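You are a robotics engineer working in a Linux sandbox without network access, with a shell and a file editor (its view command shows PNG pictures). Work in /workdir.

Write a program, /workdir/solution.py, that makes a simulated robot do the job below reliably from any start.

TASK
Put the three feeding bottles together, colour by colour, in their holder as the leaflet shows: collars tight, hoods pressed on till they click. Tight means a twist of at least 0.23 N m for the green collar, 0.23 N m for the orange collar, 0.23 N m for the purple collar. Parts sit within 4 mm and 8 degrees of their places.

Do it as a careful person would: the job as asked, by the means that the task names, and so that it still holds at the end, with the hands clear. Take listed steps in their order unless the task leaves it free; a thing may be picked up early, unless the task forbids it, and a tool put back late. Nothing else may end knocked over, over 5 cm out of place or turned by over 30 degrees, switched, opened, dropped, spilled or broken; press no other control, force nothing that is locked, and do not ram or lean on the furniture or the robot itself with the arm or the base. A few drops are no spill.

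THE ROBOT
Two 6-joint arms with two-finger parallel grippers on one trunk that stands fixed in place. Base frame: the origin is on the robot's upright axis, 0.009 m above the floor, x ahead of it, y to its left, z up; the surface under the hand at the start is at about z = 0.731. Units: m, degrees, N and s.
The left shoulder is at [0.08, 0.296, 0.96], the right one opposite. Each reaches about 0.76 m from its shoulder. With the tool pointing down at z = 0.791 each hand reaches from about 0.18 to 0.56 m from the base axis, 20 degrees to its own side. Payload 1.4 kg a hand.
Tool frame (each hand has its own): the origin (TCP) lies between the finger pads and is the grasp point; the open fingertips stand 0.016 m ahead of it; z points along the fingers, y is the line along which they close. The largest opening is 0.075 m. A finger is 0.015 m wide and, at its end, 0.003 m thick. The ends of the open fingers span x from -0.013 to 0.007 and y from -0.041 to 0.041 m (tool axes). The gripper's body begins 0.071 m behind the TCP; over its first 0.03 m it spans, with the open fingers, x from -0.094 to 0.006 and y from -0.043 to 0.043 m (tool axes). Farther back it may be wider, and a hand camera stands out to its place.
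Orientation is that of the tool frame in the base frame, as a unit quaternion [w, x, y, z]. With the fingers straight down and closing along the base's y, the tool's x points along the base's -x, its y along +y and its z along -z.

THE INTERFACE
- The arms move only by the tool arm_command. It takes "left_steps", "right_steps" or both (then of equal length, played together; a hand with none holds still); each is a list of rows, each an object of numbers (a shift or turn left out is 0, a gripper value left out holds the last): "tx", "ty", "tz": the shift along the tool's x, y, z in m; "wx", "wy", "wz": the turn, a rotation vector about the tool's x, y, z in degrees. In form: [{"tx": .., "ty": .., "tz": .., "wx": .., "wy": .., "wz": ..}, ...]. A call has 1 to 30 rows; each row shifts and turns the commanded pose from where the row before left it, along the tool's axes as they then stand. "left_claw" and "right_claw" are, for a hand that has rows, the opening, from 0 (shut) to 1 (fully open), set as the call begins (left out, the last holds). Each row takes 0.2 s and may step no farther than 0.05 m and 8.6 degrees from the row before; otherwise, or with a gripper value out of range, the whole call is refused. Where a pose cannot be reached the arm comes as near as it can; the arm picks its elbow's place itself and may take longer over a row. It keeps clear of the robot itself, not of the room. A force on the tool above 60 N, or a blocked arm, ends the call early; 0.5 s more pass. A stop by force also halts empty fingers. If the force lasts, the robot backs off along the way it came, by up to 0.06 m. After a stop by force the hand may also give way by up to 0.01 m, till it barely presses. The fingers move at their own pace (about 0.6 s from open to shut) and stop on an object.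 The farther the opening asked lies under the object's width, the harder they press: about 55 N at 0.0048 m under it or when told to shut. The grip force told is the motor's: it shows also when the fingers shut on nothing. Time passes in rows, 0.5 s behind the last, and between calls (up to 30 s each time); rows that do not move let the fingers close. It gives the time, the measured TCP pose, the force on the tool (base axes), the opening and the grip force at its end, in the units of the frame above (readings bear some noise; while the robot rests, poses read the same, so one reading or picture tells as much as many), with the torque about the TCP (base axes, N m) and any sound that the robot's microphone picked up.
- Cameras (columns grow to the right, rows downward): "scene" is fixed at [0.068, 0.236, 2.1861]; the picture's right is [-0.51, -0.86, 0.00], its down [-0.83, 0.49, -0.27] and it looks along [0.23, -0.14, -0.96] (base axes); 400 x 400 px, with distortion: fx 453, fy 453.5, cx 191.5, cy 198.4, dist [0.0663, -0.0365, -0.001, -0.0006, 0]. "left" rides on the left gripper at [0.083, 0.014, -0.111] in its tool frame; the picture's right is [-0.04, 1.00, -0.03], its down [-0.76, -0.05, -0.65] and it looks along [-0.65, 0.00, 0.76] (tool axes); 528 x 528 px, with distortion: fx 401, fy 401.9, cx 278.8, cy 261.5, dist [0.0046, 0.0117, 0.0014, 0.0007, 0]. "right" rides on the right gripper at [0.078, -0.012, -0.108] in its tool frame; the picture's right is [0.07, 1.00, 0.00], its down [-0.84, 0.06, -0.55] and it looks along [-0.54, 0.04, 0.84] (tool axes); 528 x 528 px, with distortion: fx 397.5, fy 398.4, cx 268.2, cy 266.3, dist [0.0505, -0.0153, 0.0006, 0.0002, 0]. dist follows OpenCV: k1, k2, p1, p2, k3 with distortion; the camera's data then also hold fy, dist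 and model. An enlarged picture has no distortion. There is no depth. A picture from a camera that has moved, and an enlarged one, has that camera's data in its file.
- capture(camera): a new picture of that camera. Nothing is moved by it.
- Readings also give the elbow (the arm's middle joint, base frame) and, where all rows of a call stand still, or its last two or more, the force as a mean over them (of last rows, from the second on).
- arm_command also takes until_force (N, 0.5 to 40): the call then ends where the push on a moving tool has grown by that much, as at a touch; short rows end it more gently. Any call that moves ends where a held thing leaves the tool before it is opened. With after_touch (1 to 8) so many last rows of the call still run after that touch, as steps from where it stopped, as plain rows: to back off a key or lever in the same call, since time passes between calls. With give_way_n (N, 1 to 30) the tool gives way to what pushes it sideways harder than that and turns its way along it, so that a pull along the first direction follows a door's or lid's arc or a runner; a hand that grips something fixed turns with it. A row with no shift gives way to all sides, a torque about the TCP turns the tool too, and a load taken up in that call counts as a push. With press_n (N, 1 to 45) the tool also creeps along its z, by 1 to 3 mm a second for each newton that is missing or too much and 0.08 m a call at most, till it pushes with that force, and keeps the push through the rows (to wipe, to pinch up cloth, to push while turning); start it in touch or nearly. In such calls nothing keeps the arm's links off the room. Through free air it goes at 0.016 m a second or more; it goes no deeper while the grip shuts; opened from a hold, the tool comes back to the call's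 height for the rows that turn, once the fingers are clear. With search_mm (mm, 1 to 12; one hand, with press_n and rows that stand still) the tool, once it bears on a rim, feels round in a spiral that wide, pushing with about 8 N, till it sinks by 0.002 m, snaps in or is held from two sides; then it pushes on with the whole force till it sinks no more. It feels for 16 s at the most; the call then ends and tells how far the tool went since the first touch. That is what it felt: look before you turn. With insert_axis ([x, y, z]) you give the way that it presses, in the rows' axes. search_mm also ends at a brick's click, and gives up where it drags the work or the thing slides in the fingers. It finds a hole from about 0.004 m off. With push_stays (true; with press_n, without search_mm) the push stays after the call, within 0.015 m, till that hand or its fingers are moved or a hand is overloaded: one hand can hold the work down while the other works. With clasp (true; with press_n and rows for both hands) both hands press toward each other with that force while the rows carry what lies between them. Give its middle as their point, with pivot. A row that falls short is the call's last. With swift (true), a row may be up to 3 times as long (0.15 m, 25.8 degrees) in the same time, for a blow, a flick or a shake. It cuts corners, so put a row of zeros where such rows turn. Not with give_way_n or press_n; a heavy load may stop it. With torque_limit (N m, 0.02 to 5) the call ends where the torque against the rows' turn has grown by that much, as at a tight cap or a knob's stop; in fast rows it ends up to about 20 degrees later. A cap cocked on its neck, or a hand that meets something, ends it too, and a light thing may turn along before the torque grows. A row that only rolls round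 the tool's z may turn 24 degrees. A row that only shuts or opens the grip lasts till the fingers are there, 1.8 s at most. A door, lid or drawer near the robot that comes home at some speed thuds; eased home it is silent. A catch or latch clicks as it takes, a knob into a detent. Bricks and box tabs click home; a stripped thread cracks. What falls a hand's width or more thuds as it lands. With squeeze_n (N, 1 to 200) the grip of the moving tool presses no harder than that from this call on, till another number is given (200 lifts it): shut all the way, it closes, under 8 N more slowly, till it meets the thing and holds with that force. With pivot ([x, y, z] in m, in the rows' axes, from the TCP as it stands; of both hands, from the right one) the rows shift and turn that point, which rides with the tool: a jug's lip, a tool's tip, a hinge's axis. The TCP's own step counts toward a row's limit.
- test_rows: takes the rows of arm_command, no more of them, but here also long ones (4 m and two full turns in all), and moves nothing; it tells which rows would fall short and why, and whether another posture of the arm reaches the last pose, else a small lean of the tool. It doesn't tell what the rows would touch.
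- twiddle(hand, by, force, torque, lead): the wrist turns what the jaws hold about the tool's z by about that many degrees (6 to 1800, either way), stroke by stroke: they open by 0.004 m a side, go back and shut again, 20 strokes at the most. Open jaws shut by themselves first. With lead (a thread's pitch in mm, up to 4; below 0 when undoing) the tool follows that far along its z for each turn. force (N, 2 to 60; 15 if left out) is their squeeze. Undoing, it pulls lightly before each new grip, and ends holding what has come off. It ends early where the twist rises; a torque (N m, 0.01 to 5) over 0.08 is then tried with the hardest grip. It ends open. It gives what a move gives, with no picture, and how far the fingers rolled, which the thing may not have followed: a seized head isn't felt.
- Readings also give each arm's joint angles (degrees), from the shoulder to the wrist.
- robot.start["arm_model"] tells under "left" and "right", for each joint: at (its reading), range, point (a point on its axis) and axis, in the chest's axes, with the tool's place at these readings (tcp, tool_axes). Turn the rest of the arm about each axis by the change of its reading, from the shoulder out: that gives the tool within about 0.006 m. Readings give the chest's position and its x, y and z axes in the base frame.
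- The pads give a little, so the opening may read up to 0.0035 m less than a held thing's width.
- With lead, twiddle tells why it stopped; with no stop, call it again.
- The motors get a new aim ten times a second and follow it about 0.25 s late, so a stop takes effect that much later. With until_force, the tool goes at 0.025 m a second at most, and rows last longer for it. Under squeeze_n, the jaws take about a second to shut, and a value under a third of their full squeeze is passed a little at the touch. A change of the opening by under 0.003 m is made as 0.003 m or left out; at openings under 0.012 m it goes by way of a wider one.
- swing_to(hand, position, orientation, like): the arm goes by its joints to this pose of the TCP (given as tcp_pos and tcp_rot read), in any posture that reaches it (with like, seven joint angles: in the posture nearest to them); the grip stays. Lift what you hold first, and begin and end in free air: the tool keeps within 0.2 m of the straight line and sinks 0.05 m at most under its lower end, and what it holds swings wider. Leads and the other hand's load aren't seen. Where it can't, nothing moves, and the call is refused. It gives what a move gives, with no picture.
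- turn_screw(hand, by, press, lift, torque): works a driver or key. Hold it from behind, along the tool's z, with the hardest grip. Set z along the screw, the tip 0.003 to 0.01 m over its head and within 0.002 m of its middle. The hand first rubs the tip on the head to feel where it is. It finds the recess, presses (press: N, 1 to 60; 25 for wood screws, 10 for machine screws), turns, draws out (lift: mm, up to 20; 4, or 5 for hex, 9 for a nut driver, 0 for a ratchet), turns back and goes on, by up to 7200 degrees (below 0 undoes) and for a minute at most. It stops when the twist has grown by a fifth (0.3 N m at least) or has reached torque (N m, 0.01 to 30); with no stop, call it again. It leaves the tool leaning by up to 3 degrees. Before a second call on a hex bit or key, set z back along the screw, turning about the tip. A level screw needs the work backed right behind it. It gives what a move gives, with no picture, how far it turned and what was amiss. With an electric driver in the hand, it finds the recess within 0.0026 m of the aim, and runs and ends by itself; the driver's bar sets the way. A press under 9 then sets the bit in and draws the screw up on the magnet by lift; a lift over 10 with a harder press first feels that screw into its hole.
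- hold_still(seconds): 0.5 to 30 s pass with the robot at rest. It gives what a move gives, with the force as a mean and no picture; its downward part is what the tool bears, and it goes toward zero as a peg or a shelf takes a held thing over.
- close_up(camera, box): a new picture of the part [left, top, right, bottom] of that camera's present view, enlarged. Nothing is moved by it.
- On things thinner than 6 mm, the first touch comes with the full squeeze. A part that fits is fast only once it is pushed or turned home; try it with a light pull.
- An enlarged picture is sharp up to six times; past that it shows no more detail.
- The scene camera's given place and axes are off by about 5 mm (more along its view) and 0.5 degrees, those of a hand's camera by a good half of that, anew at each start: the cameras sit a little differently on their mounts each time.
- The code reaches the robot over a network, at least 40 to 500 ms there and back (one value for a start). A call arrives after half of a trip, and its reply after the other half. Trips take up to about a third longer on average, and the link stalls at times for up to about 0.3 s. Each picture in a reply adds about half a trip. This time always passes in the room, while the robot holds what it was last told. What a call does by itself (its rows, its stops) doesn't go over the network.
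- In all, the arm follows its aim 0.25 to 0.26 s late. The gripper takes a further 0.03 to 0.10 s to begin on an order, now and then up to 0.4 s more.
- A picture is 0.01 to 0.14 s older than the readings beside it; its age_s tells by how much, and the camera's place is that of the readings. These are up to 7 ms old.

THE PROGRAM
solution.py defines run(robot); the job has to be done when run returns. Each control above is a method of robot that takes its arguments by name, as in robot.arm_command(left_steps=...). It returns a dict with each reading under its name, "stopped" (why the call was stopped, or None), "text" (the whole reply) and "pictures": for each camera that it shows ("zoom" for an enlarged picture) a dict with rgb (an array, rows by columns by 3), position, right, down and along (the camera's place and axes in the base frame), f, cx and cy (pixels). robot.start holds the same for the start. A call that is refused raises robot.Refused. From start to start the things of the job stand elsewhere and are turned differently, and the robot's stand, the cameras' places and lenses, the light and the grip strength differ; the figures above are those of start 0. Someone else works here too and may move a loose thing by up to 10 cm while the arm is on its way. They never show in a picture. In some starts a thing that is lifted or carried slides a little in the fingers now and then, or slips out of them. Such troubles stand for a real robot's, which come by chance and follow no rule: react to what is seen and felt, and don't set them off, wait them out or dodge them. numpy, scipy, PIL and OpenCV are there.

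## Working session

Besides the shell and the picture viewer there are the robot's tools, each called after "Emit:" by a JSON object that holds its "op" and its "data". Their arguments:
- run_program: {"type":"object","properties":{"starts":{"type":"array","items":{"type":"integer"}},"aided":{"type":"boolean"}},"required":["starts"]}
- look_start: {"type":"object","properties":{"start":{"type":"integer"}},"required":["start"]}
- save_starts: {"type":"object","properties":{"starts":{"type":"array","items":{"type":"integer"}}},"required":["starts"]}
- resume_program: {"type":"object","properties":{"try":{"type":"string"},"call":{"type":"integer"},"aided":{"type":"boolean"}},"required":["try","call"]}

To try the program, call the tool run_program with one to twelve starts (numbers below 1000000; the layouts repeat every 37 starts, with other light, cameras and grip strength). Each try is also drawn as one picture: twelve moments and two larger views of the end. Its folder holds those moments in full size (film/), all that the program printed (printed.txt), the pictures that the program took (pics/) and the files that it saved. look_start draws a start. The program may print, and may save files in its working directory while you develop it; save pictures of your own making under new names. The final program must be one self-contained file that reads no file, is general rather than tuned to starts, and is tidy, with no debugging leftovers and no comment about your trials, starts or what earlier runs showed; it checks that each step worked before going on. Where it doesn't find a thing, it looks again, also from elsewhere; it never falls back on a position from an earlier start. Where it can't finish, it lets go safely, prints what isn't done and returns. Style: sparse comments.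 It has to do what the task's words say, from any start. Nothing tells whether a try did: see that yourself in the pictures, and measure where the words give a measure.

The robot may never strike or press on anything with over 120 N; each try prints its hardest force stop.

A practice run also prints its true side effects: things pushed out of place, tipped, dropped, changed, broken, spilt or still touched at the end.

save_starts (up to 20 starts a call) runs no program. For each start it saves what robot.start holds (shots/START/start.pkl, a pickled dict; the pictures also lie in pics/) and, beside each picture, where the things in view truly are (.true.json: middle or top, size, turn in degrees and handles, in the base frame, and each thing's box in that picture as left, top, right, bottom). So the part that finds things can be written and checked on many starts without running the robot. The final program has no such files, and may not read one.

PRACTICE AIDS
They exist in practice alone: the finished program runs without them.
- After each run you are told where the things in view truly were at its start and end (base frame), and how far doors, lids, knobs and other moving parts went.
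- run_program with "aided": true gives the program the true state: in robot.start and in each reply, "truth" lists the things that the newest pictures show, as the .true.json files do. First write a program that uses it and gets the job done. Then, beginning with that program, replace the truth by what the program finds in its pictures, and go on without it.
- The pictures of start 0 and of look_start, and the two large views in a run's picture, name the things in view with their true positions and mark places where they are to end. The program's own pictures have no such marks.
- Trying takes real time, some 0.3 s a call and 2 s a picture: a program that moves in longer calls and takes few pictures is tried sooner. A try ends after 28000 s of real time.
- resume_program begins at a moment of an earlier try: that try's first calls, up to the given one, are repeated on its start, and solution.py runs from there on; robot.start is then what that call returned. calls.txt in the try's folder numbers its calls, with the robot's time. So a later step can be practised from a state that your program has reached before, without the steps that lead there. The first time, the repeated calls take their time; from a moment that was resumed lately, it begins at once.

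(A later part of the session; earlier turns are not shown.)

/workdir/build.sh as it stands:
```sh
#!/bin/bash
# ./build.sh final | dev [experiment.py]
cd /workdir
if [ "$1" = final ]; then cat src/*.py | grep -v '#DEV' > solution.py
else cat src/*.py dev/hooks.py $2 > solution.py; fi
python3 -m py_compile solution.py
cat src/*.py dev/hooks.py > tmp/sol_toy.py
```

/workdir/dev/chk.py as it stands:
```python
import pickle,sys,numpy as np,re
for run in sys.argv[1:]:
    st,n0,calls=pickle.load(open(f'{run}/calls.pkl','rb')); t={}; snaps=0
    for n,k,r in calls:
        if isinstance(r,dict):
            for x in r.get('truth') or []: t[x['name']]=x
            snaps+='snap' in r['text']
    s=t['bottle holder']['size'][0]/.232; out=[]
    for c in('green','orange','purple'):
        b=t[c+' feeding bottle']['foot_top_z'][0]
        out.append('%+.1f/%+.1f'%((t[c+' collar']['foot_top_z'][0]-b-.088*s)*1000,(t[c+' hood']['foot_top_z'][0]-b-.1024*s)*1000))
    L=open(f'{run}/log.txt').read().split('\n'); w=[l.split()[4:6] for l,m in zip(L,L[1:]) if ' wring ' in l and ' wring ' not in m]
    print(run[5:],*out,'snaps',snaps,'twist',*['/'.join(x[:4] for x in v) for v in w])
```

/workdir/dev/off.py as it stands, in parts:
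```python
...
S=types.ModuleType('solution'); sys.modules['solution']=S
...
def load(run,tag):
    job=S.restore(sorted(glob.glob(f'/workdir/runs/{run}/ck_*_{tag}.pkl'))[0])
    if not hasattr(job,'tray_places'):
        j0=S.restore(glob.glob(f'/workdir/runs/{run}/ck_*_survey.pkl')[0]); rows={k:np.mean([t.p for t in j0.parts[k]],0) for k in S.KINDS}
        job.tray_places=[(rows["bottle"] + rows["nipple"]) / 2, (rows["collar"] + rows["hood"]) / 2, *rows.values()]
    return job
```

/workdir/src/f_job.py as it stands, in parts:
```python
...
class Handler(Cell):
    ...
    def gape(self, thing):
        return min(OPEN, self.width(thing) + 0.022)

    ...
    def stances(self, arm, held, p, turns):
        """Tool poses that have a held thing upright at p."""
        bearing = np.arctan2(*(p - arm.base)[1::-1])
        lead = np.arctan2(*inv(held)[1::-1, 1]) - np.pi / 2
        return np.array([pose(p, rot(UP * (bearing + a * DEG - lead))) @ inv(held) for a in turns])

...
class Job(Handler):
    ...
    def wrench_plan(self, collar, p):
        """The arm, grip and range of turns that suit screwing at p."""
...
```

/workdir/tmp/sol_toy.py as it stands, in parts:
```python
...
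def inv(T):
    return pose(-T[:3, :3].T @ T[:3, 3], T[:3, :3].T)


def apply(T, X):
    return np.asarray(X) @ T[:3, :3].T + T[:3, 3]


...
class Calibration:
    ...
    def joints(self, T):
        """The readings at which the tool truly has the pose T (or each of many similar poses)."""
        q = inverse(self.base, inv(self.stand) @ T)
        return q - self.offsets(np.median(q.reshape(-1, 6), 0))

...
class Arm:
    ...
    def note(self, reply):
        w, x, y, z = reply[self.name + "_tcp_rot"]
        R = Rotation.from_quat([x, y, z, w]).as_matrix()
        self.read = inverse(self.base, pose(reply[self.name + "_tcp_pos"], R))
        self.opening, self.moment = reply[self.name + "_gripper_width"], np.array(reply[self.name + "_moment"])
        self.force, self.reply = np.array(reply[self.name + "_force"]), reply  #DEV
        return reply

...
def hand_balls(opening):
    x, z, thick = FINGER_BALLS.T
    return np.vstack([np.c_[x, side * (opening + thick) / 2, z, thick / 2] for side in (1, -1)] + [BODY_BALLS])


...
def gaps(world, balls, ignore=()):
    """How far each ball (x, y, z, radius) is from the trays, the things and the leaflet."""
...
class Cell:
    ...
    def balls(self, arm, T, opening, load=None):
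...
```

View /workdir/tmp/a.png

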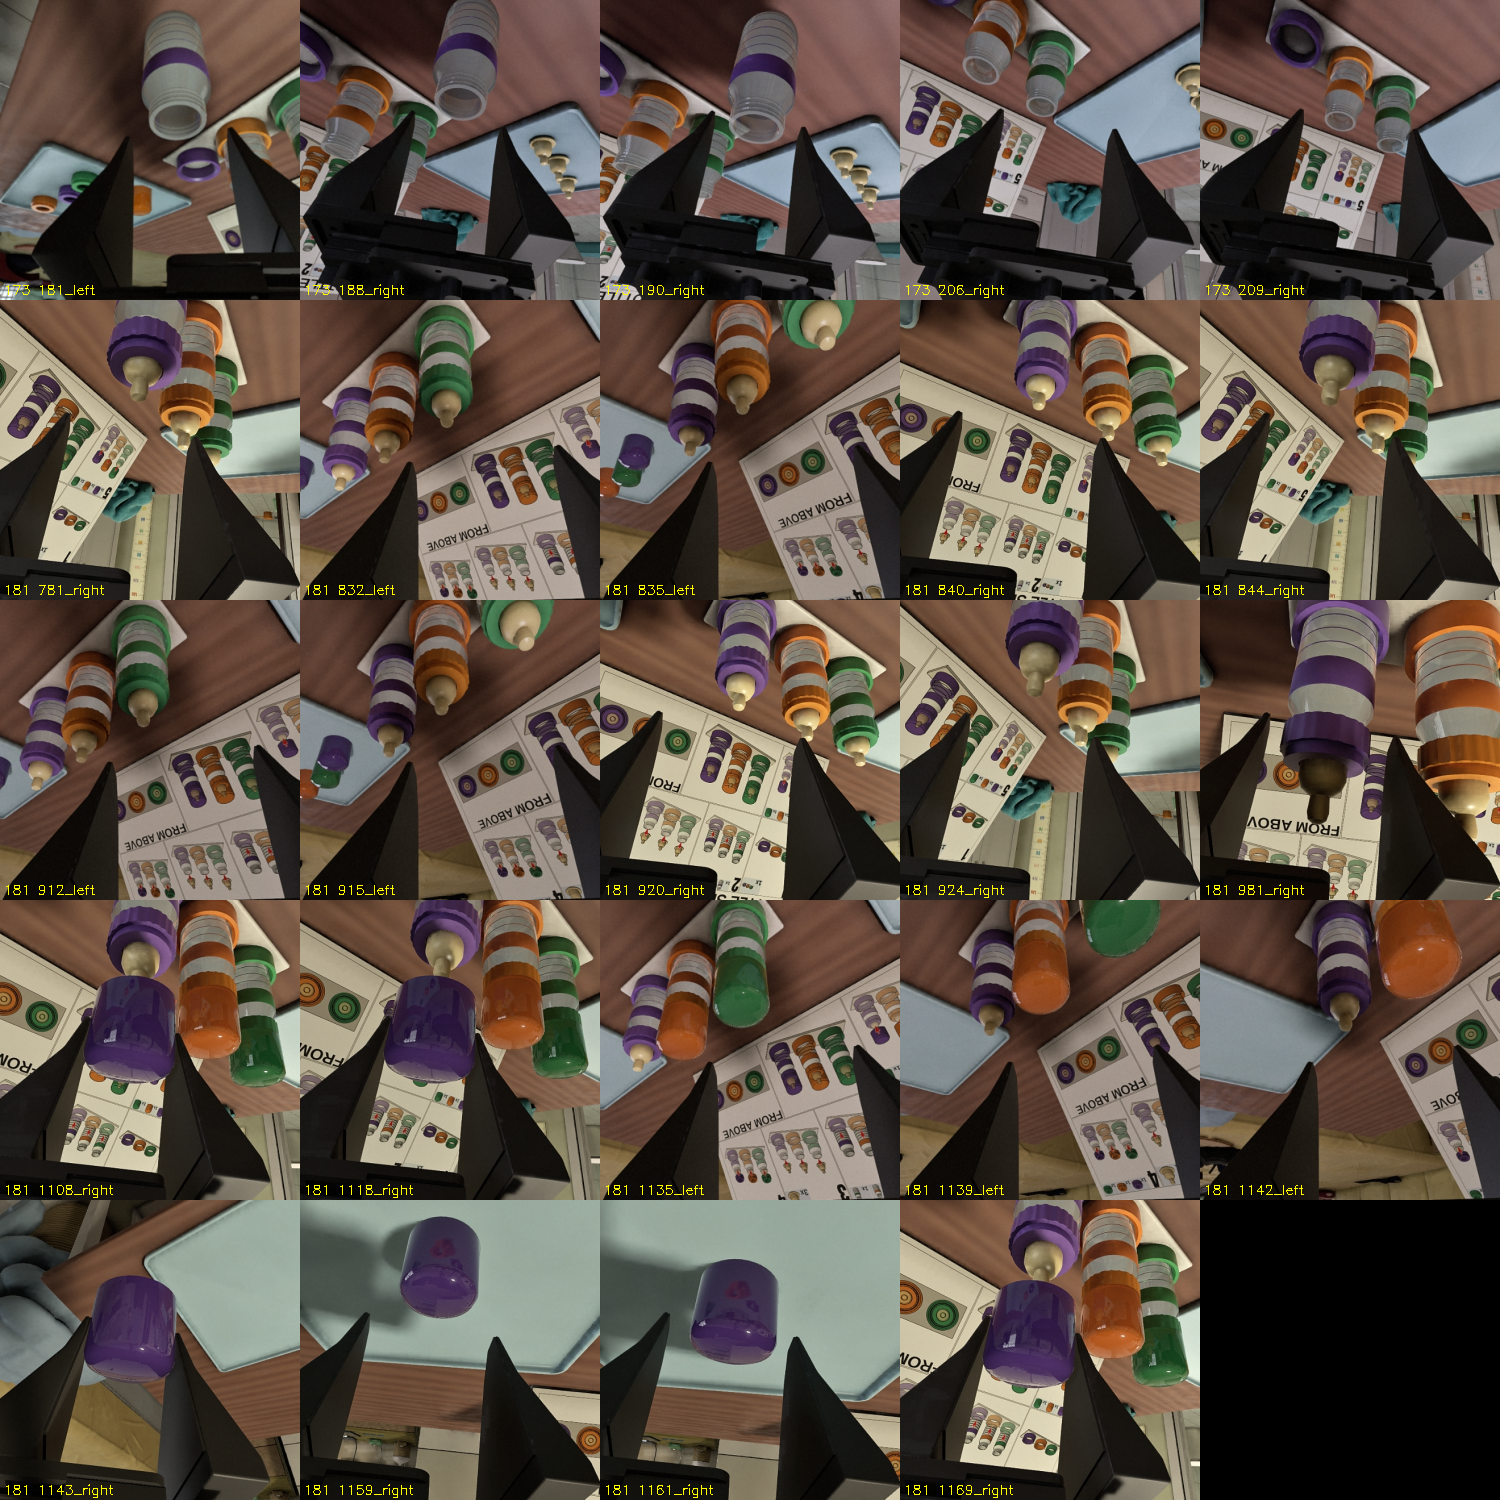

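```bash
cd /workdir; cp -r src tmp/src_v8; sed -n 50,75p dev/hooks.py | cut -c1-220; ./build.sh dev
```

```text
        ms = [v.matches[t] for v in w.views if t in v.matches]
        log(t, t.middle, len(ms), np.median([m.quality for m in ms] or [0]), np.median([m.miss for m in ms] or [0]))
class _P(pickle.Pickler):
    def persistent_id(s, o):
        if o is _R: return 'robot'
        if isinstance(o, type) and globals().get(o.__name__) is o and o.__module__ == __name__: return 'class ' + o.__name__
        if isinstance(o, Shape): return 'shape ' + [k for k, v in SHAPES.items() if v is o][0]
class _U(pickle.Unpickler):
    def persistent_load(s, i):
        return _R if i == 'robot' else globals()[i[6:]] if i[0] == 'c' else SHAPES[i[6:]]
def checkpoint(cell, tag):
    for v in cell.world.views[:-1]: v.picture.rgb = v.picture.free = None
    _P(open(f'ck_{_R.n}_{tag}.pkl', 'wb')).dump((cell, _R.n)); log('CHECKPOINT', tag)
def restore(path):
    cell, _R.n = _U(open(path, 'rb')).load(); _R.n0 = _R.n
    if 'Job' in globals(): cell.__class__ = Job
    for a in cell.arms:
        a.cal.__dict__.setdefault('casts', [])
        if not hasattr(a, 'sent'): a.note(_R.start); a.anchor(); a.droop = np.array([0, .1, .1, .1, 0, 0]) * DEG
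    return cell
_run = run
def run(robot):
    global _R
    _R = Rec(robot); t0 = time.process_time()
    try: (experiment if 'experiment' in globals() else _run)(_R)
    except Exception: log(traceback.format_exc()); print('CRASH')
```

Emit:
{"op": "run_program", "data": {"starts": [181,130,120,123,126,131,184,247,253,257,239,240], "aided": true}}

```text
start 181: the program ran to its end; ended at 2289 s after 927 calls; force stops 0; side effects: none; picture: runs/049_start181/film.png
truly, at the start (base frame, m): bottle holder middle [0.515, 0.023, 0.757], turned -82.0 degrees; green feeding bottle middle [0.529, 0.415, 0.793], turned -19.0 degrees; silicone nipple middle [0.313, 0.366, 0.766], turned -142.0 degrees; orange feeding bottle middle [0.437, 0.356, 0.793], turned -85.0 degrees; silicone nipple middle [0.339, 0.298, 0.766], turned -125.0 degrees; purple feeding bottle middle [0.539, 0.262, 0.793], turned 92.0 degrees; silicone nipple middle [0.367, 0.212, 0.766], turned -5.0 degrees; green collar middle [0.453, -0.412, 0.756], turned 29.0 degrees; green hood middle [0.581, -0.298, 0.768], turned -172.0 degrees; orange collar middle [0.43, -0.309, 0.756], turned -141.0 degrees; orange hood middle [0.578, -0.362, 0.768], turned 33.0 degrees; purple collar middle [0.406, -0.246, 0.756], turned -58.0 degrees; purple hood middle [0.559, -0.237, 0.768], turned -75.0 degrees; bottle tray middle [0.424, 0.329, 0.748], turned -77.0 degrees; collar tray middle [0.507, -0.314, 0.748], turned -78.0 degrees
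truly, at the end (base frame, m): bottle holder middle [0.516, 0.023, 0.757], turned -83.0 degrees; green feeding bottle middle [0.507, 0.097, 0.797], turned -50.0 degrees; silicone nipple middle [0.507, 0.097, 0.86], turned 177.0 degrees; orange feeding bottle middle [0.516, 0.023, 0.797], turned -119.0 degrees; silicone nipple middle [0.526, -0.05, 0.86], turned -29.0 degrees; purple feeding bottle middle [0.525, -0.049, 0.797], turned -172.0 degrees; silicone nipple middle [0.517, 0.023, 0.86], turned -7.0 degrees; green collar middle [0.507, 0.097, 0.842], turned -171.0 degrees; green hood middle [0.582, -0.298, 0.768], turned -172.0 degrees; orange collar middle [0.516, 0.023, 0.842], turned 24.0 degrees; orange hood middle [0.578, -0.362, 0.768], turned 33.0 degrees; purple collar middle [0.525, -0.049, 0.842], turned 134.0 degrees; purple hood middle [0.56, -0.237, 0.768], turned -75.0 degrees; bottle tray middle [0.424, 0.329, 0.748], turned -77.0 degrees; collar tray middle [0.508, -0.314, 0.748], turned -78.0 degrees
the nipple isn't where it was; looking again
the green collar is tight at 0.37 N m
the orange collar is tight at 0.37 N m
the purple collar wasn't gripped right; looking again
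the purple collar wasn't gripped right; looking again
the purple collar wasn't gripped right; looking again
the purple collar wasn't gripped right; looking again
the purple collar wasn't gripped right; looking again
the purple collar wasn't gripped right; looking again
the purple collar wasn't gripped right; looking again
green: not done, its hood isn't on
orange: not done, its hood isn't on
purple: not done, its collar isn't screwed down

start 130: the program ran to its end; ended at 2361 s after 1055 calls; force stops 0; side effects: none; picture: runs/049_start130/film.png
truly, at the start (base frame, m): bottle holder middle [0.594, -0.107, 0.746], turned -93.0 degrees; green feeding bottle middle [0.687, 0.084, 0.788], turned -99.0 degrees; silicone nipple middle [0.515, 0.295, 0.757], turned 101.0 degrees; orange feeding bottle middle [0.686, 0.235, 0.788], turned -4.0 degrees; silicone nipple middle [0.5, 0.209, 0.757], turned -18.0 degrees; purple feeding bottle middle [0.594, 0.172, 0.788], turned 142.0 degrees; silicone nipple middle [0.478, 0.112, 0.757], turned -18.0 degrees; green collar middle [0.402, -0.35, 0.745], turned -29.0 degrees; green hood middle [0.532, -0.39, 0.759], turned 109.0 degrees; orange collar middle [0.423, -0.42, 0.745], turned -137.0 degrees; orange hood middle [0.562, -0.323, 0.759], turned -32.0 degrees; purple collar middle [0.442, -0.483, 0.745], turned 90.0 degrees; purple hood middle [0.556, -0.48, 0.759], turned -179.0 degrees; collar tray middle [0.496, -0.407, 0.737], turned -83.0 degrees
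truly, at the end (base frame, m): bottle holder middle [0.591, -0.108, 0.746], turned -91.0 degrees; green feeding bottle middle [0.593, -0.024, 0.792], turned -177.0 degrees; silicone nipple middle [0.59, -0.192, 0.864], turned -24.0 degrees; purple feeding bottle middle [0.59, -0.192, 0.792], turned 42.0 degrees; green collar middle [0.593, -0.024, 0.844], turned 138.0 degrees; green hood middle [0.593, -0.024, 0.872], turned 148.0 degrees; orange hood middle [0.592, -0.108, 0.872], turned -1.0 degrees; purple collar middle [0.59, -0.192, 0.844], turned -107.0 degrees; purple hood middle [0.59, -0.192, 0.872], turned -147.0 degrees; collar tray middle [0.496, -0.407, 0.737], turned -83.0 degrees
the nipple isn't where it was; looking again
the nipple isn't where it was; looking again
the green collar is tight at 0.37 N m
the orange collar is tight at 0.39 N m
the purple collar is tight at 0.38 N m
green: done
orange: done
purple: done

start 120: the program ran to its end; ended at 1824 s after 786 calls; force stops 0; side effects: none; picture: runs/049_start120/film.png
truly, at the start (base frame, m): bottle holder middle [0.433, 0.047, 0.756], turned -87.0 degrees; green feeding bottle middle [0.496, 0.259, 0.793], turned -121.0 degrees; silicone nipple middle [0.291, 0.435, 0.766], turned -39.0 degrees; orange feeding bottle middle [0.504, 0.428, 0.793], turned -3.0 degrees; silicone nipple middle [0.335, 0.339, 0.766], turned 87.0 degrees; purple feeding bottle middle [0.399, 0.365, 0.793], turned 109.0 degrees; silicone nipple middle [0.309, 0.271, 0.766], turned 13.0 degrees; green collar middle [0.363, -0.244, 0.756], turned 107.0 degrees; green hood middle [0.485, -0.214, 0.767], turned 176.0 degrees; orange collar middle [0.35, -0.176, 0.756], turned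 29.0 degrees; orange hood middle [0.441, -0.149, 0.767], turned 34.0 degrees; purple collar middle [0.348, -0.307, 0.756], turned -124.0 degrees; purple hood middle [0.49, -0.303, 0.767], turned -20.0 degrees; bottle tray middle [0.392, 0.355, 0.749], turned -86.0 degrees; collar tray middle [0.41, -0.242, 0.749], turned -87.0 degrees
truly, at the end (base frame, m): bottle holder middle [0.433, 0.048, 0.756], turned -87.0 degrees; green feeding bottle middle [0.429, 0.12, 0.796], turned 118.0 degrees; orange feeding bottle middle [0.432, 0.048, 0.796], turned 155.0 degrees; purple feeding bottle middle [0.436, -0.025, 0.796], turned -104.0 degrees; green collar middle [0.429, 0.12, 0.841], turned -114.0 degrees; green hood middle [0.429, 0.12, 0.866], turned -132.0 degrees; orange collar middle [0.432, 0.048, 0.841], turned 126.0 degrees; orange hood middle [0.432, 0.048, 0.866], turned 55.0 degrees; purple collar middle [0.436, -0.025, 0.841], turned 1.0 degrees; purple hood middle [0.436, -0.025, 0.866], turned 27.0 degrees; bottle tray middle [0.392, 0.355, 0.749], turned -86.0 degrees; collar tray middle [0.41, -0.242, 0.749], turned -87.0 degrees
the green collar is tight at 0.45 N m
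the orange collar is tight at 0.42 N m
the purple collar is tight at 0.43 N m
green: done
orange: done
purple: done

start 123: the program ran to its end; ended at 2086 s after 922 calls; force stops 0; side effects: none; picture: runs/049_start123/film.png
truly, at the start (base frame, m): bottle holder middle [0.424, 0.044, 0.758], turned -78.0 degrees; green feeding bottle middle [0.379, 0.325, 0.799], turned -20.0 degrees; silicone nipple middle [0.251, 0.362, 0.768], turned -174.0 degrees; orange feeding bottle middle [0.425, 0.27, 0.799], turned -177.0 degrees; silicone nipple middle [0.277, 0.304, 0.768], turned -50.0 degrees; purple feeding bottle middle [0.411, 0.402, 0.799], turned 100.0 degrees; silicone nipple middle [0.293, 0.244, 0.768], turned 34.0 degrees; green collar middle [0.372, -0.281, 0.756], turned 0.0 degrees; green hood middle [0.513, -0.268, 0.77], turned -101.0 degrees; orange collar middle [0.413, -0.357, 0.756], turned -156.0 degrees; orange hood middle [0.484, -0.21, 0.77], turned 122.0 degrees; purple collar middle [0.391, -0.19, 0.756], turned 71.0 degrees; purple hood middle [0.525, -0.347, 0.77], turned 175.0 degrees; collar tray middle [0.451, -0.28, 0.748], turned -85.0 degrees; bottle tray middle [0.343, 0.328, 0.748], turned -81.0 degrees
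truly, at the end (base frame, m): bottle holder middle [0.425, 0.045, 0.758], turned -78.0 degrees; green feeding bottle middle [0.408, 0.127, 0.804], turned -131.0 degrees; orange feeding bottle middle [0.425, 0.044, 0.804], turned 43.0 degrees; purple feeding bottle middle [0.441, -0.037, 0.804], turned -51.0 degrees; green collar middle [0.408, 0.127, 0.855], turned -163.0 degrees; green hood middle [0.408, 0.127, 0.884], turned -13.0 degrees; orange collar middle [0.425, 0.044, 0.855], turned -3.0 degrees; orange hood middle [0.425, 0.044, 0.884], turned 163.0 degrees; purple collar middle [0.441, -0.037, 0.855], turned -169.0 degrees; purple hood middle [0.441, -0.037, 0.884], turned -155.0 degrees; bottle tray middle [0.343, 0.328, 0.748], turned -81.0 degrees; collar tray middle [0.451, -0.278, 0.748], turned -85.0 degrees
the orange bottle slipped out of the left hand; looking again
the nipple doesn't seem to sit right; looking again
the green collar is tight at 0.48 N m
the orange collar is tight at 0.52 N m
the purple collar is tight at 0.47 N m
green: done
orange: done
purple: done

start 126: the program ran to its end; ended at 2643 s after 1068 calls; force stops 0; side effects: none; picture: runs/049_start126/film.png
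truly, at the start (base frame, m): bottle holder middle [0.546, 0.063, 0.749], turned -81.0 degrees; green feeding bottle middle [0.487, 0.345, 0.785], turned -36.0 degrees; silicone nipple middle [0.397, 0.385, 0.758], turned -10.0 degrees; orange feeding bottle middle [0.547, 0.412, 0.785], turned 34.0 degrees; silicone nipple middle [0.404, 0.328, 0.758], turned 52.0 degrees; purple feeding bottle middle [0.552, 0.285, 0.785], turned 100.0 degrees; silicone nipple middle [0.388, 0.26, 0.758], turned -31.0 degrees; green collar middle [0.503, -0.262, 0.748], turned 56.0 degrees; green hood middle [0.611, -0.173, 0.76], turned -14.0 degrees; orange collar middle [0.471, -0.202, 0.748], turned -156.0 degrees; orange hood middle [0.588, -0.237, 0.76], turned 60.0 degrees; purple collar middle [0.495, -0.353, 0.748], turned -111.0 degrees; purple hood middle [0.634, -0.317, 0.76], turned -172.0 degrees; bottle tray middle [0.467, 0.349, 0.742], turned -81.0 degrees; collar tray middle [0.554, -0.254, 0.742], turned -81.0 degrees
truly, at the end (base frame, m): bottle holder middle [0.545, 0.062, 0.749], turned -82.0 degrees; green feeding bottle middle [0.536, 0.134, 0.789], turned -60.0 degrees; orange feeding bottle middle [0.545, 0.062, 0.789], turned -42.0 degrees; purple feeding bottle middle [0.555, -0.009, 0.789], turned 39.0 degrees; green collar middle [0.536, 0.134, 0.833], turned -137.0 degrees; green hood middle [0.536, 0.134, 0.858], turned -3.0 degrees; orange collar middle [0.545, 0.062, 0.833], turned -70.0 degrees; orange hood middle [0.545, 0.062, 0.858], turned 122.0 degrees; purple collar middle [0.555, -0.009, 0.833], turned 8.0 degrees; purple hood middle [0.555, -0.009, 0.858], turned -129.0 degrees; bottle tray middle [0.467, 0.349, 0.742], turned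 -81.0 degrees
the green collar is tight at 0.43 N m
the orange collar is tight at 0.37 N m
the purple collar is tight at 0.44 N m
green: done
orange: done
purple: done

start 131: the program ran to its end; ended at 1961 s after 886 calls; force stops 0; side effects: none; picture: runs/049_start131/film.png
truly, at the start (base frame, m): bottle holder middle [0.525, 0.218, 0.751], turned -74.0 degrees; green feeding bottle middle [0.498, 0.6, 0.789], turned 129.0 degrees; silicone nipple middle [0.32, 0.571, 0.76], turned -2.0 degrees; orange feeding bottle middle [0.511, 0.45, 0.789], turned 165.0 degrees; silicone nipple middle [0.316, 0.473, 0.76], turned -170.0 degrees; purple feeding bottle middle [0.422, 0.53, 0.789], turned -130.0 degrees; silicone nipple middle [0.336, 0.425, 0.76], turned 41.0 degrees; green collar middle [0.47, -0.098, 0.749], turned 3.0 degrees; green hood middle [0.644, -0.114, 0.762], turned -175.0 degrees; orange collar middle [0.46, -0.006, 0.749], turned 9.0 degrees; orange hood middle [0.587, -0.058, 0.762], turned 100.0 degrees; purple collar middle [0.511, -0.156, 0.749], turned -166.0 degrees; purple hood middle [0.579, 0.022, 0.762], turned -15.0 degrees; bottle tray middle [0.397, 0.513, 0.742], turned -76.0 degrees
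truly, at the end (base frame, m): bottle holder middle [0.525, 0.217, 0.751], turned -76.0 degrees; green feeding bottle middle [0.506, 0.291, 0.793], turned 107.0 degrees; orange feeding bottle middle [0.525, 0.217, 0.793], turned 147.0 degrees; purple feeding bottle middle [0.544, 0.143, 0.793], turned -166.0 degrees; green collar middle [0.506, 0.291, 0.841], turned 125.0 degrees; green hood middle [0.506, 0.291, 0.867], turned -137.0 degrees; orange collar middle [0.525, 0.217, 0.841], turned 85.0 degrees; orange hood middle [0.525, 0.217, 0.867], turned 94.0 degrees; purple collar middle [0.544, 0.143, 0.841], turned -35.0 degrees; purple hood middle [0.544, 0.143, 0.867], turned -17.0 degrees; bottle tray middle [0.397, 0.513, 0.742], turned -76.0 degrees
the green collar is tight at 0.41 N m
the orange collar is tight at 0.43 N m
the purple collar is tight at 0.40 N m
green: done
orange: done
purple: done

start 184: the program ran to its end; ended at 1752 s after 758 calls; force stops 0; side effects: none; picture: runs/049_start184/film.png
truly, at the start (base frame, m): bottle holder middle [0.423, 0.018, 0.757], turned -92.0 degrees; green feeding bottle middle [0.463, 0.273, 0.799], turned -126.0 degrees; silicone nipple middle [0.258, 0.354, 0.768], turned -79.0 degrees; orange feeding bottle middle [0.401, 0.432, 0.799], turned 132.0 degrees; silicone nipple middle [0.27, 0.295, 0.768], turned -164.0 degrees; purple feeding bottle middle [0.379, 0.333, 0.799], turned -60.0 degrees; silicone nipple middle [0.28, 0.239, 0.768], turned -17.0 degrees; green collar middle [0.383, -0.218, 0.756], turned 29.0 degrees; green hood middle [0.514, -0.339, 0.77], turned 18.0 degrees; orange collar middle [0.408, -0.285, 0.756], turned -5.0 degrees; orange hood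 middle [0.507, -0.273, 0.77], turned 52.0 degrees; purple collar middle [0.42, -0.38, 0.756], turned 133.0 degrees; purple hood middle [0.518, -0.195, 0.77], turned -178.0 degrees; bottle tray middle [0.337, 0.321, 0.748], turned -77.0 degrees; collar tray middle [0.461, -0.285, 0.748], turned -79.0 degrees
truly, at the end (base frame, m): bottle holder middle [0.424, 0.019, 0.757], turned -92.0 degrees; green feeding bottle middle [0.426, 0.101, 0.803], turned -174.0 degrees; orange feeding bottle middle [0.423, 0.019, 0.803], turned 19.0 degrees; purple feeding bottle middle [0.421, -0.064, 0.803], turned -123.0 degrees; green collar middle [0.426, 0.101, 0.854], turned -146.0 degrees; green hood middle [0.426, 0.101, 0.883], turned 121.0 degrees; orange collar middle [0.423, 0.019, 0.854], turned 125.0 degrees; orange hood middle [0.423, 0.019, 0.883], turned 61.0 degrees; purple collar middle [0.421, -0.064, 0.854], turned -71.0 degrees; purple hood middle [0.421, -0.064, 0.883], turned -138.0 degrees; bottle tray middle [0.337, 0.321, 0.748], turned -77.0 degrees; collar tray middle [0.461, -0.285, 0.748], turned -79.0 degrees
the green collar isn't where it was; looking again
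the green collar is tight at 0.50 N m
the orange collar is tight at 0.45 N m
the purple collar is tight at 0.45 N m
green: done
orange: done
purple: done

start 247: the program ran to its end; ended at 2917 s after 1101 calls; force stops 0; side effects: none; picture: runs/049_start247/film.png
truly, at the start (base frame, m): bottle holder middle [0.566, -0.116, 0.762], turned -93.0 degrees; green feeding bottle middle [0.623, 0.101, 0.8], turned -86.0 degrees; silicone nipple middle [0.509, 0.275, 0.771], turned 131.0 degrees; orange feeding bottle middle [0.642, 0.228, 0.8], turned 121.0 degrees; silicone nipple middle [0.483, 0.192, 0.771], turned -124.0 degrees; purple feeding bottle middle [0.563, 0.192, 0.8], turned -160.0 degrees; silicone nipple middle [0.472, 0.131, 0.771], turned -80.0 degrees; green collar middle [0.451, -0.352, 0.761], turned 1.0 degrees; green hood middle [0.547, -0.412, 0.773], turned -8.0 degrees; orange collar middle [0.419, -0.491, 0.761], turned -93.0 degrees; orange hood middle [0.554, -0.341, 0.773], turned -132.0 degrees; purple collar middle [0.448, -0.414, 0.761], turned -115.0 degrees; purple hood middle [0.543, -0.475, 0.773], turned -55.0 degrees; collar tray middle [0.505, -0.424, 0.754], turned -95.0 degrees; bottle tray middle [0.561, 0.191, 0.754], turned -95.0 degrees
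truly, at the end (base frame, m): bottle holder middle [0.565, -0.116, 0.762], turned -93.0 degrees; green feeding bottle middle [0.569, -0.04, 0.804], turned 145.0 degrees; silicone nipple middle [0.561, -0.193, 0.869], turned -115.0 degrees; orange feeding bottle middle [0.566, -0.116, 0.804], turned -82.0 degrees; purple feeding bottle middle [0.561, -0.193, 0.804], turned -80.0 degrees; green collar middle [0.569, -0.04, 0.851], turned -170.0 degrees; green hood middle [0.569, -0.04, 0.877], turned 92.0 degrees; orange collar middle [0.566, -0.116, 0.851], turned 41.0 degrees; orange hood middle [0.566, -0.116, 0.877], turned -85.0 degrees; purple collar middle [0.561, -0.193, 0.851], turned 0.0 degrees; purple hood middle [0.561, -0.193, 0.877], turned -12.0 degrees; collar tray middle [0.506, -0.424, 0.754], turned -95.0 degrees
the purple bottle isn't where it was; looking again
the nipple wasn't gripped right; looking again
the green collar is tight at 0.42 N m
the orange collar is tight at 0.41 N m
the purple collar is tight at 0.45 N m
green: done
orange: done
purple: done

start 253: the program ran to its end; ended at 2255 s after 982 calls; force stops 0; side effects: none; picture: runs/049_start253/film.png
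truly, at the start (base frame, m): bottle holder middle [0.55, -0.095, 0.753], turned -104.0 degrees; green feeding bottle middle [0.688, 0.238, 0.79], turned 2.0 degrees; silicone nipple middle [0.524, 0.315, 0.762], turned 85.0 degrees; orange feeding bottle middle [0.628, 0.199, 0.79], turned -155.0 degrees; silicone nipple middle [0.488, 0.244, 0.762], turned 23.0 degrees; purple feeding bottle middle [0.646, 0.111, 0.79], turned 143.0 degrees; silicone nipple middle [0.478, 0.125, 0.762], turned -134.0 degrees; green collar middle [0.335, -0.413, 0.752], turned 48.0 degrees; green hood middle [0.441, -0.424, 0.764], turned 178.0 degrees; orange collar middle [0.383, -0.305, 0.752], turned -146.0 degrees; orange hood middle [0.496, -0.35, 0.764], turned -10.0 degrees; purple collar middle [0.371, -0.239, 0.752], turned 84.0 degrees; purple hood middle [0.519, -0.267, 0.764], turned -162.0 degrees; collar tray middle [0.424, -0.347, 0.745], turned -105.0 degrees
truly, at the end (base frame, m): bottle holder middle [0.549, -0.094, 0.753], turned -105.0 degrees; green feeding bottle middle [0.568, -0.021, 0.794], turned -45.0 degrees; silicone nipple middle [0.53, -0.167, 0.858], turned 36.0 degrees; orange feeding bottle middle [0.549, -0.094, 0.794], turned -150.0 degrees; purple feeding bottle middle [0.53, -0.166, 0.794], turned 156.0 degrees; green collar middle [0.568, -0.021, 0.84], turned -154.0 degrees; green hood middle [0.568, -0.021, 0.866], turned -128.0 degrees; orange collar middle [0.549, -0.094, 0.84], turned -9.0 degrees; orange hood middle [0.549, -0.094, 0.866], turned 19.0 degrees; purple collar middle [0.53, -0.166, 0.84], turned -175.0 degrees; purple hood middle [0.53, -0.166, 0.866], turned -131.0 degrees; collar tray middle [0.424, -0.347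, 0.745], turned -105.0 degrees
the nipple isn't where it was; looking again
the green collar is tight at 0.44 N m
the orange collar is tight at 0.39 N m
the purple collar is tight at 0.39 N m
green: done
orange: done
purple: done

start 257: the program ran to its end; ended at 2184 s after 885 calls; force stops 0; side effects: none; picture: runs/049_start257/film.png
truly, at the start (base frame, m): bottle holder middle [0.556, 0.003, 0.746], turned -100.0 degrees; green feeding bottle middle [0.658, 0.354, 0.783], turned 103.0 degrees; silicone nipple middle [0.526, 0.372, 0.755], turned -159.0 degrees; orange feeding bottle middle [0.586, 0.312, 0.783], turned -10.0 degrees; silicone nipple middle [0.52, 0.301, 0.755], turned -62.0 degrees; purple feeding bottle middle [0.637, 0.203, 0.783], turned 86.0 degrees; silicone nipple middle [0.483, 0.25, 0.755], turned -121.0 degrees; green collar middle [0.439, -0.198, 0.744], turned -108.0 degrees; green hood middle [0.491, -0.36, 0.757], turned -177.0 degrees; orange collar middle [0.391, -0.275, 0.744], turned -62.0 degrees; orange hood middle [0.534, -0.301, 0.757], turned 47.0 degrees; purple collar middle [0.37, -0.34, 0.744], turned 108.0 degrees; purple hood middle [0.515, -0.219, 0.757], turned 168.0 degrees; collar tray middle [0.464, -0.292, 0.737], turned -105.0 degrees; bottle tray middle [0.573, 0.3, 0.737], turned -100.0 degrees
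truly, at the end (base frame, m): bottle holder middle [0.555, 0.003, 0.746], turned -100.0 degrees; green feeding bottle middle [0.568, 0.078, 0.787], turned -19.0 degrees; orange feeding bottle middle [0.555, 0.003, 0.787], turned -161.0 degrees; purple feeding bottle middle [0.543, -0.071, 0.787], turned -30.0 degrees; green collar middle [0.568, 0.078, 0.834], turned 44.0 degrees; green hood middle [0.568, 0.078, 0.86], turned -121.0 degrees; orange collar middle [0.555, 0.003, 0.834], turned 43.0 degrees; orange hood middle [0.555, 0.003, 0.86], turned 88.0 degrees; purple collar middle [0.543, -0.071, 0.834], turned -91.0 degrees; purple hood middle [0.543, -0.071, 0.86], turned -176.0 degrees; collar tray middle [0.465, -0.292, 0.737], turned -105.0 degrees; bottle tray middle [0.573, 0.3, 0.737], turned -100.0 degrees
the nipple isn't where it was; looking again
the green collar is tight at 0.38 N m
the orange collar is tight at 0.38 N m
the purple collar is tight at 0.45 N m
green: done
orange: done
purple: done

start 239: the program ran to its end; ended at 2270 s after 920 calls; force stops 0; side effects: none; picture: runs/049_start239/film.png
truly, at the start (base frame, m): bottle holder middle [0.542, 0.084, 0.754], turned -76.0 degrees; green feeding bottle middle [0.502, 0.479, 0.791], turned -179.0 degrees; silicone nipple middle [0.337, 0.419, 0.763], turned 179.0 degrees; orange feeding bottle middle [0.559, 0.313, 0.791], turned -98.0 degrees; silicone nipple middle [0.345, 0.331, 0.763], turned 119.0 degrees; purple feeding bottle middle [0.447, 0.383, 0.791], turned 83.0 degrees; silicone nipple middle [0.398, 0.267, 0.763], turned 59.0 degrees; green collar middle [0.568, -0.302, 0.753], turned 66.0 degrees; green hood middle [0.628, -0.213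, 0.765], turned -112.0 degrees; orange collar middle [0.525, -0.253, 0.753], turned 69.0 degrees; orange hood middle [0.67, -0.302, 0.765], turned 100.0 degrees; purple collar middle [0.539, -0.162, 0.753], turned -32.0 degrees; purple hood middle [0.609, -0.153, 0.765], turned -45.0 degrees; bottle tray middle [0.436, 0.362, 0.746], turned -76.0 degrees
truly, at the end (base frame, m): bottle holder middle [0.541, 0.084, 0.754], turned -76.0 degrees; green feeding bottle middle [0.524, 0.155, 0.794], turned 46.0 degrees; orange feeding bottle middle [0.541, 0.084, 0.794], turned 115.0 degrees; purple feeding bottle middle [0.559, 0.012, 0.794], turned -62.0 degrees; green collar middle [0.524, 0.155, 0.839], turned -140.0 degrees; green hood middle [0.524, 0.155, 0.865], turned -121.0 degrees; orange collar middle [0.541, 0.084, 0.839], turned -155.0 degrees; orange hood middle [0.541, 0.084, 0.865], turned 119.0 degrees; purple collar middle [0.559, 0.012, 0.839], turned 100.0 degrees; purple hood middle [0.559, 0.012, 0.865], turned -31.0 degrees; bottle tray middle [0.436, 0.362, 0.746], turned -76.0 degrees
the green collar is tight at 0.37 N m
the orange collar is tight at 0.38 N m
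the purple collar is tight at 0.40 N m
green: done
orange: done
purple: done

start 240: the program ran to its end; ended at 1951 s after 836 calls; force stops 0; side effects: none; picture: runs/049_start240/film.png
truly, at the start (base frame, m): bottle holder middle [0.572, -0.184, 0.753], turned -111.0 degrees; green feeding bottle middle [0.662, 0.181, 0.794], turned 124.0 degrees; silicone nipple middle [0.526, 0.241, 0.763], turned 161.0 degrees; orange feeding bottle middle [0.595, 0.159, 0.794], turned -139.0 degrees; silicone nipple middle [0.514, 0.152, 0.763], turned 19.0 degrees; purple feeding bottle middle [0.635, 0.056, 0.794], turned -174.0 degrees; silicone nipple middle [0.5, 0.049, 0.763], turned 79.0 degrees; green collar middle [0.446, -0.395, 0.752], turned 31.0 degrees; green hood middle [0.528, -0.565, 0.765], turned -58.0 degrees; orange collar middle [0.407, -0.511, 0.752], turned -41.0 degrees; orange hood middle [0.548, -0.504, 0.765], turned 154.0 degrees; purple collar middle [0.442, -0.459, 0.752], turned -22.0 degrees; purple hood middle [0.581, -0.438, 0.765], turned -148.0 degrees; collar tray middle [0.484, -0.481, 0.744], turned -115.0 degrees
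truly, at the end (base frame, m): bottle holder middle [0.572, -0.184, 0.753], turned -111.0 degrees; green feeding bottle middle [0.601, -0.107, 0.798], turned -30.0 degrees; orange feeding bottle middle [0.571, -0.183, 0.798], turned -4.0 degrees; purple feeding bottle middle [0.543, -0.26, 0.798], turned 25.0 degrees; silicone nipple middle [0.543, -0.26, 0.868], turned -90.0 degrees; green collar middle [0.601, -0.107, 0.848], turned -141.0 degrees; green hood middle [0.601, -0.107, 0.876], turned 52.0 degrees; orange collar middle [0.571, -0.183, 0.848], turned 100.0 degrees; orange hood middle [0.571, -0.183, 0.876], turned 150.0 degrees; purple collar middle [0.543, -0.26, 0.848], turned 82.0 degrees; purple hood middle [0.543, -0.26, 0.876], turned -129.0 degrees; collar tray middle [0.484, -0.481, 0.744], turned -115.0 degrees
the green collar is tight at 0.48 N m
the orange collar is tight at 0.50 N m
the purple collar is tight at 0.55 N m
green: done
orange: done
purple: done
```

```bash
cd /workdir; python3 dev/chk.py runs/049_*; ./L 049_start181 | grep "wrench\|TROUBLE" | cut -c1-120; W=190 ./TR 049_start181 2 22 0 | tail -32
```

```text
049_start120 +0.1/-0.3 +0.1/-0.3 +0.1/-0.3 snaps 3 twist 0.52/0.44 0.54/0.41 0.55/0.43
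049_start123 -0.1/+0.5 -0.1/+0.5 -0.1/+0.5 snaps 3 twist 0.61/0.48 0.61/0.51 0.61/0.47
049_start126 +0.4/+0.1 +0.4/+0.1 +0.4/+0.1 snaps 3 twist 0.49/0.42 0.51/0.37 0.53/0.44
049_start130 -0.4/-0.9 -0.4/-0.9 -0.4/-0.9 snaps 3 twist 0.44/0.37 0.52/0.39 0.45/0.37
049_start131 +0.1/-0.1 +0.1/-0.1 +0.1/-0.1 snaps 3 twist 0.08/0.03 0.50/0.41 0.52/0.42 0.07/0.02 0.45/0.40
049_start181 -0.1/-100.7 -0.1/-100.7 -0.1/-100.7 snaps 0 twist 0.07/-0.0 0.47/0.37 0.50/0.37
049_start184 -0.7/-1.0 -0.7/-1.0 -0.7/-1.0 snaps 3 twist 0.60/0.50 0.58/0.45 0.56/0.44
049_start239 +0.3/-0.2 +0.3/-0.2 +0.3/-0.2 snaps 3 twist 0.48/0.37 0.47/0.37 0.51/0.39
049_start240 -0.2/-0.3 -0.2/-0.3 -0.2/-0.3 snaps 3 twist 0.59/0.47 0.55/0.50 0.69/0.55
049_start247 -0.1/-0.2 -0.1/-0.2 -0.1/-0.2 snaps 3 twist 0.49/0.41 0.51/0.41 0.57/0.45
049_start253 -0.6/-0.4 -0.6/-0.4 -0.6/-0.4 snaps 3 twist 0.12/0.03 0.52/0.43 0.11/0.03 0.40/0.38 0.45/0.38
049_start257 -0.3/-0.3 -0.3/-0.3 -0.3/-0.3 snaps 3 twist 0.49/0.37 0.54/0.38 0.58/0.45
[181 413.0] TROUBLE the nipple isnt where it was
[346 820.5] wrench left 60 -60 0.4903
[464 1116.5] wrench left 0 -50 0.5337
[630 1533.7] wrench right 60 -25 0.5232
[670 1651.0] TROUBLE the purple collar wasnt gripped right
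[687 1684.5] wrench right 60 -25 0.5239
[710 1749.8] TROUBLE the purple collar wasnt gripped right
[727 1783.2] wrench right 60 -25 0.5241
[750 1847.8] TROUBLE the purple collar wasnt gripped right
[767 1881.3] wrench right 60 -25 0.524
[800 1975.0] TROUBLE the purple collar wasnt gripped right
[817 2008.5] wrench right 60 -25 0.5234
[845 2088.3] TROUBLE the purple collar wasnt gripped right
[862 2122.2] wrench right 60 -25 0.5227
[884 2184.7] TROUBLE the purple collar wasnt gripped right
[901 2218.4] wrench right 60 -25 0.5237
[921 2274.7] TROUBLE the purple collar wasnt gripped right
[648 1590.3] settle [-1.35 -1.71 -1.75] [-0.02 0.28 0.53 -0.04 -0.37 0.16]
[649 1593.3] settle [3.96 -1.01 2.87] [-0.23 0.51 -1.33 0.93 -0.28 0.32]
[650 1596.4] settle [-3.1 -0.95 -3.36] [-0. 0.13 1.3 -0.68 -0.31 0.07]
[651 1599.4] settle [-0.024 0.426 0.257] [0.01 0.2 0.25 -0.09 -0.3 -0.09]
[652 1601.4] shut 0.0450 gap 0.004 F [1.1 0.9 0.3] M [-0.01 0.03 -0.03] open 44.4 57.5
[653 1605.2] stroke err [-1.78 -1.23 -4.9] [0.1 0.5 1.8] gap 0.091 F [-2.5 -0.9 14.8] M [-0.1 0.19 0.07] open 44.4 58.0
[658 1618.9] shut 0.0450 gap 0.005 F [2. 0.6 0.4] M [-0.02 0.01 -0.01] open 45.0 57.9
[659 1622.8] stroke err [-2.1 -1.6 -5.9] [-0.3 0.8 2.1] gap 0.090 F [-3.3 -1.2 15.3] M [-0.24 0.01 0.09] open 45.0 58.0
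[664 1637.5] settle [5.2 6.8 9.7] [-0.04 -0.98 -0.37 -0.79 1.18 -0.47]
[665 1640.7] settle [3.8 6.9 9.4] [-0.02 -1.62 0.06 -1.3 1.75 -0.49]
[666 1643.9] settle [4.3 6.1 9.3] [-0.07 -1.77 -0.16 -1.19 1.99 -0.49]
[667 1646.9] settle [3.8 6.4 9.4] [-0.05 -1.94 0.09 -1.38 2.06 -0.28]
[669 1649.8] shut 0.0450 gap 0.003 F [-3.3 -1.4 0.5] M [0. -0.03 0.02] open 37.6 58.1
[670 1651.0] shut 0.0450 gap 0.003 F [-2.3 0.2 0.9] M [-0.01 0.01 -0.01] open 37.6 58.2
[670 1651.0] TROUBLE the purple collar wasnt gripped right
```

```bash
cd /workdir; ./L 049_start181 | awk -F'[][ ]' '$2>=687 && $2<=921' | grep "settle\|TROUBLE\|stroke" | sed 's/stroke.*/S/; s/TROUBLE.*/TROUBLE/; s/^\[\([0-9]*\) [0-9.]*\]/\1/; s/settle //; s/\] \[.*/]/' | tr '\n' ' ' | sed 's/TROUBLE/TROUBLE\n/g'; cat dev/off.py | cut -c1-200
```

```text
693 [-0.41 0.29 2.07] 694 [1.41 -0.81 1.68] 695 [-2.64 0.5 -2.8] 696 [-1.12 -0.71 -2.1] 698 S 703 [5.1 6.8 9.1] 704 [3.5 7. 8.6] 705 [2.3 7.4 8.4] 706 [2.3 7. 8.3] 707 [1.5 5.2 8.5] 710 TROUBLE
 733 [1.76 1.04 1.75] 734 [0.036 0.516 -0.013] 736 S 741 [2.6 6.2 8.1] 742 [0.2 6.1 7.7] 743 [-0.1 5.9 7.6] 744 [-0.3 5.9 7.3] 745 [-1.3 6.2 7.] 746 [-0.8 6. 7.1] 747 [-0.8 7. 7.1] 750 TROUBLE
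 773 [2.06 2.29 1.59] 774 [2.75 -0.18 3.18] 775 [-1.17 -1.75 -1.59] 776 [0.15 -0.25 -1.38] 778 S 783 [-2.82 -2.23 -0.91] 784 [-2.71 -0.96 -2.89] 785 [-2.51 -0.34 -0.86] 786 [-0.985 0.371 0.178] 788 S 793 [1.3 3.8 6.8] 794 [-0.6 4.7 6.2] 795 [-0.1 3.9 6.1] 796 [0.8 4. 6.3] 797 [1. 2.8 6.2] 800 TROUBLE
 823 [-2.46 0.55 -1.69] 824 [0.57 -0.847 -0.899] 826 S 831 [-0.32 0.63 -1.84] 833 S 838 [5.5 6.5 10.4] 839 [5.5 7.2 9.8] 840 [5.6 6.8 9.8] 841 [3.9 8.5 9.7] 842 [4.7 7.8 9.7] 845 TROUBLE
 868 [-0.61 0.07 2.49] 869 [-2.08 -1.21 -1.2] 870 [0.93 -1.75 1.01] 872 S 877 [5. 7.2 7.2] 878 [4.7 6.6 6.7] 879 [4.9 5.9 6.8] 880 [4.5 6.5 7.] 881 [4.4 7.3 6.8] 884 TROUBLE
 907 [-0.26 0.66 1.67] 909 S 914 [3.6 6.6 7.] 915 [3.1 5.6 6.7] 916 [2.8 5.5 6.7] 917 [1.9 5.1 6.5] 918 [2. 4.3 6.3] 921 TROUBLE
 import sys,os,types,numpy as np,glob,pickle,time
os.chdir('/workdir/tmp')
S=types.ModuleType('solution'); sys.modules['solution']=S
exec(compile(open('/workdir/tmp/sol_toy.py').read(),'sol_toy.py','exec'),S.__dict__)
class R: n=0;clock=0;n0=0;truth=None
S._R=R()
def load(run,tag):
    job=S.restore(sorted(glob.glob(f'/workdir/runs/{run}/ck_*_{tag}.pkl'))[0])
    if not hasattr(job,'tray_places'):
        j0=S.restore(glob.glob(f'/workdir/runs/{run}/ck_*_survey.pkl')[0]); rows={k:np.mean([t.p for t in j0.parts[k]],0) for k in S.KINDS}
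        job.tray_places=[(rows["bottle"] + rows["nipple"]) / 2, (rows["collar"] + rows["hood"]) / 2, *rows.values()]
    return job
```

```bash
cd /workdir; cat > tmp/w1.py <<'EOF'
import sys; sys.path.insert(0,'/workdir/dev')
from off import *
np.set_printoptions(precision=1,suppress=True,linewidth=200)
job=load('049_start181','trouble'); ring,bottle,nipple,collar=job.stacks[2]; w=job.world
p=ring.p+S.UP*.087*w.scale
arm,held,first,last=job.wrench_plan(collar,p); print(first,last,'tilt',np.degrees(np.arccos(-held[2,2])),w.scale)
turns=np.arange(-40,71,10); T=job.stances(arm,held,p,turns)
for a,t in zip(turns,T):
    b=job.balls(arm,t,job.gape(collar)); g=S.gaps(w,b,job.stacks[2]); i=g.argmin()
    print(a,'gap %.1f'%(g[i]*1000),S.hand_balls(job.gape(collar))[i]*1000,'q',arm.cal.joints(t)/S.DEG,'nb',S.apply(S.inv(t),job.stacks[1][0].p+S.UP*.1024*w.scale)*1000)
st,n0,calls=pickle.load(open('/workdir/runs/049_start181/calls.pkl','rb'))
for i in list(range(656,668))+list(range(696,704)):
    n,k,r=calls[i]; arm.note(r); t=arm.tool
    print(i+1,len(k.get('right_steps',[])),(S.apply(t,S.PAD)-p)*1000,'q',arm.read/S.DEG,'F',arm.force,'open %.1f'%(arm.opening*1000))
EOF
python3 tmp/w1.py; ls runs/049_start181/film
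```

```text
00_0s.png
01_51s.png
02_101s.png
03_213s.png
04_341s.png
05_522s.png
06_729s.png
07_901s.png
08_1112s.png
09_1524s.png
10_1877s.png
11_2289s.pngTraceback (most recent call last):
  File "/workdir/tmp/w1.py", line 4, in <module>
    job=load('049_start181','trouble'); ring,bottle,nipple,collar=job.stacks[2]; w=job.world
                                        ^^^^^^^^^^^^^^^^^^^^^^^^^
ValueError: not enough values to unpack (expected 4, got 2)
```

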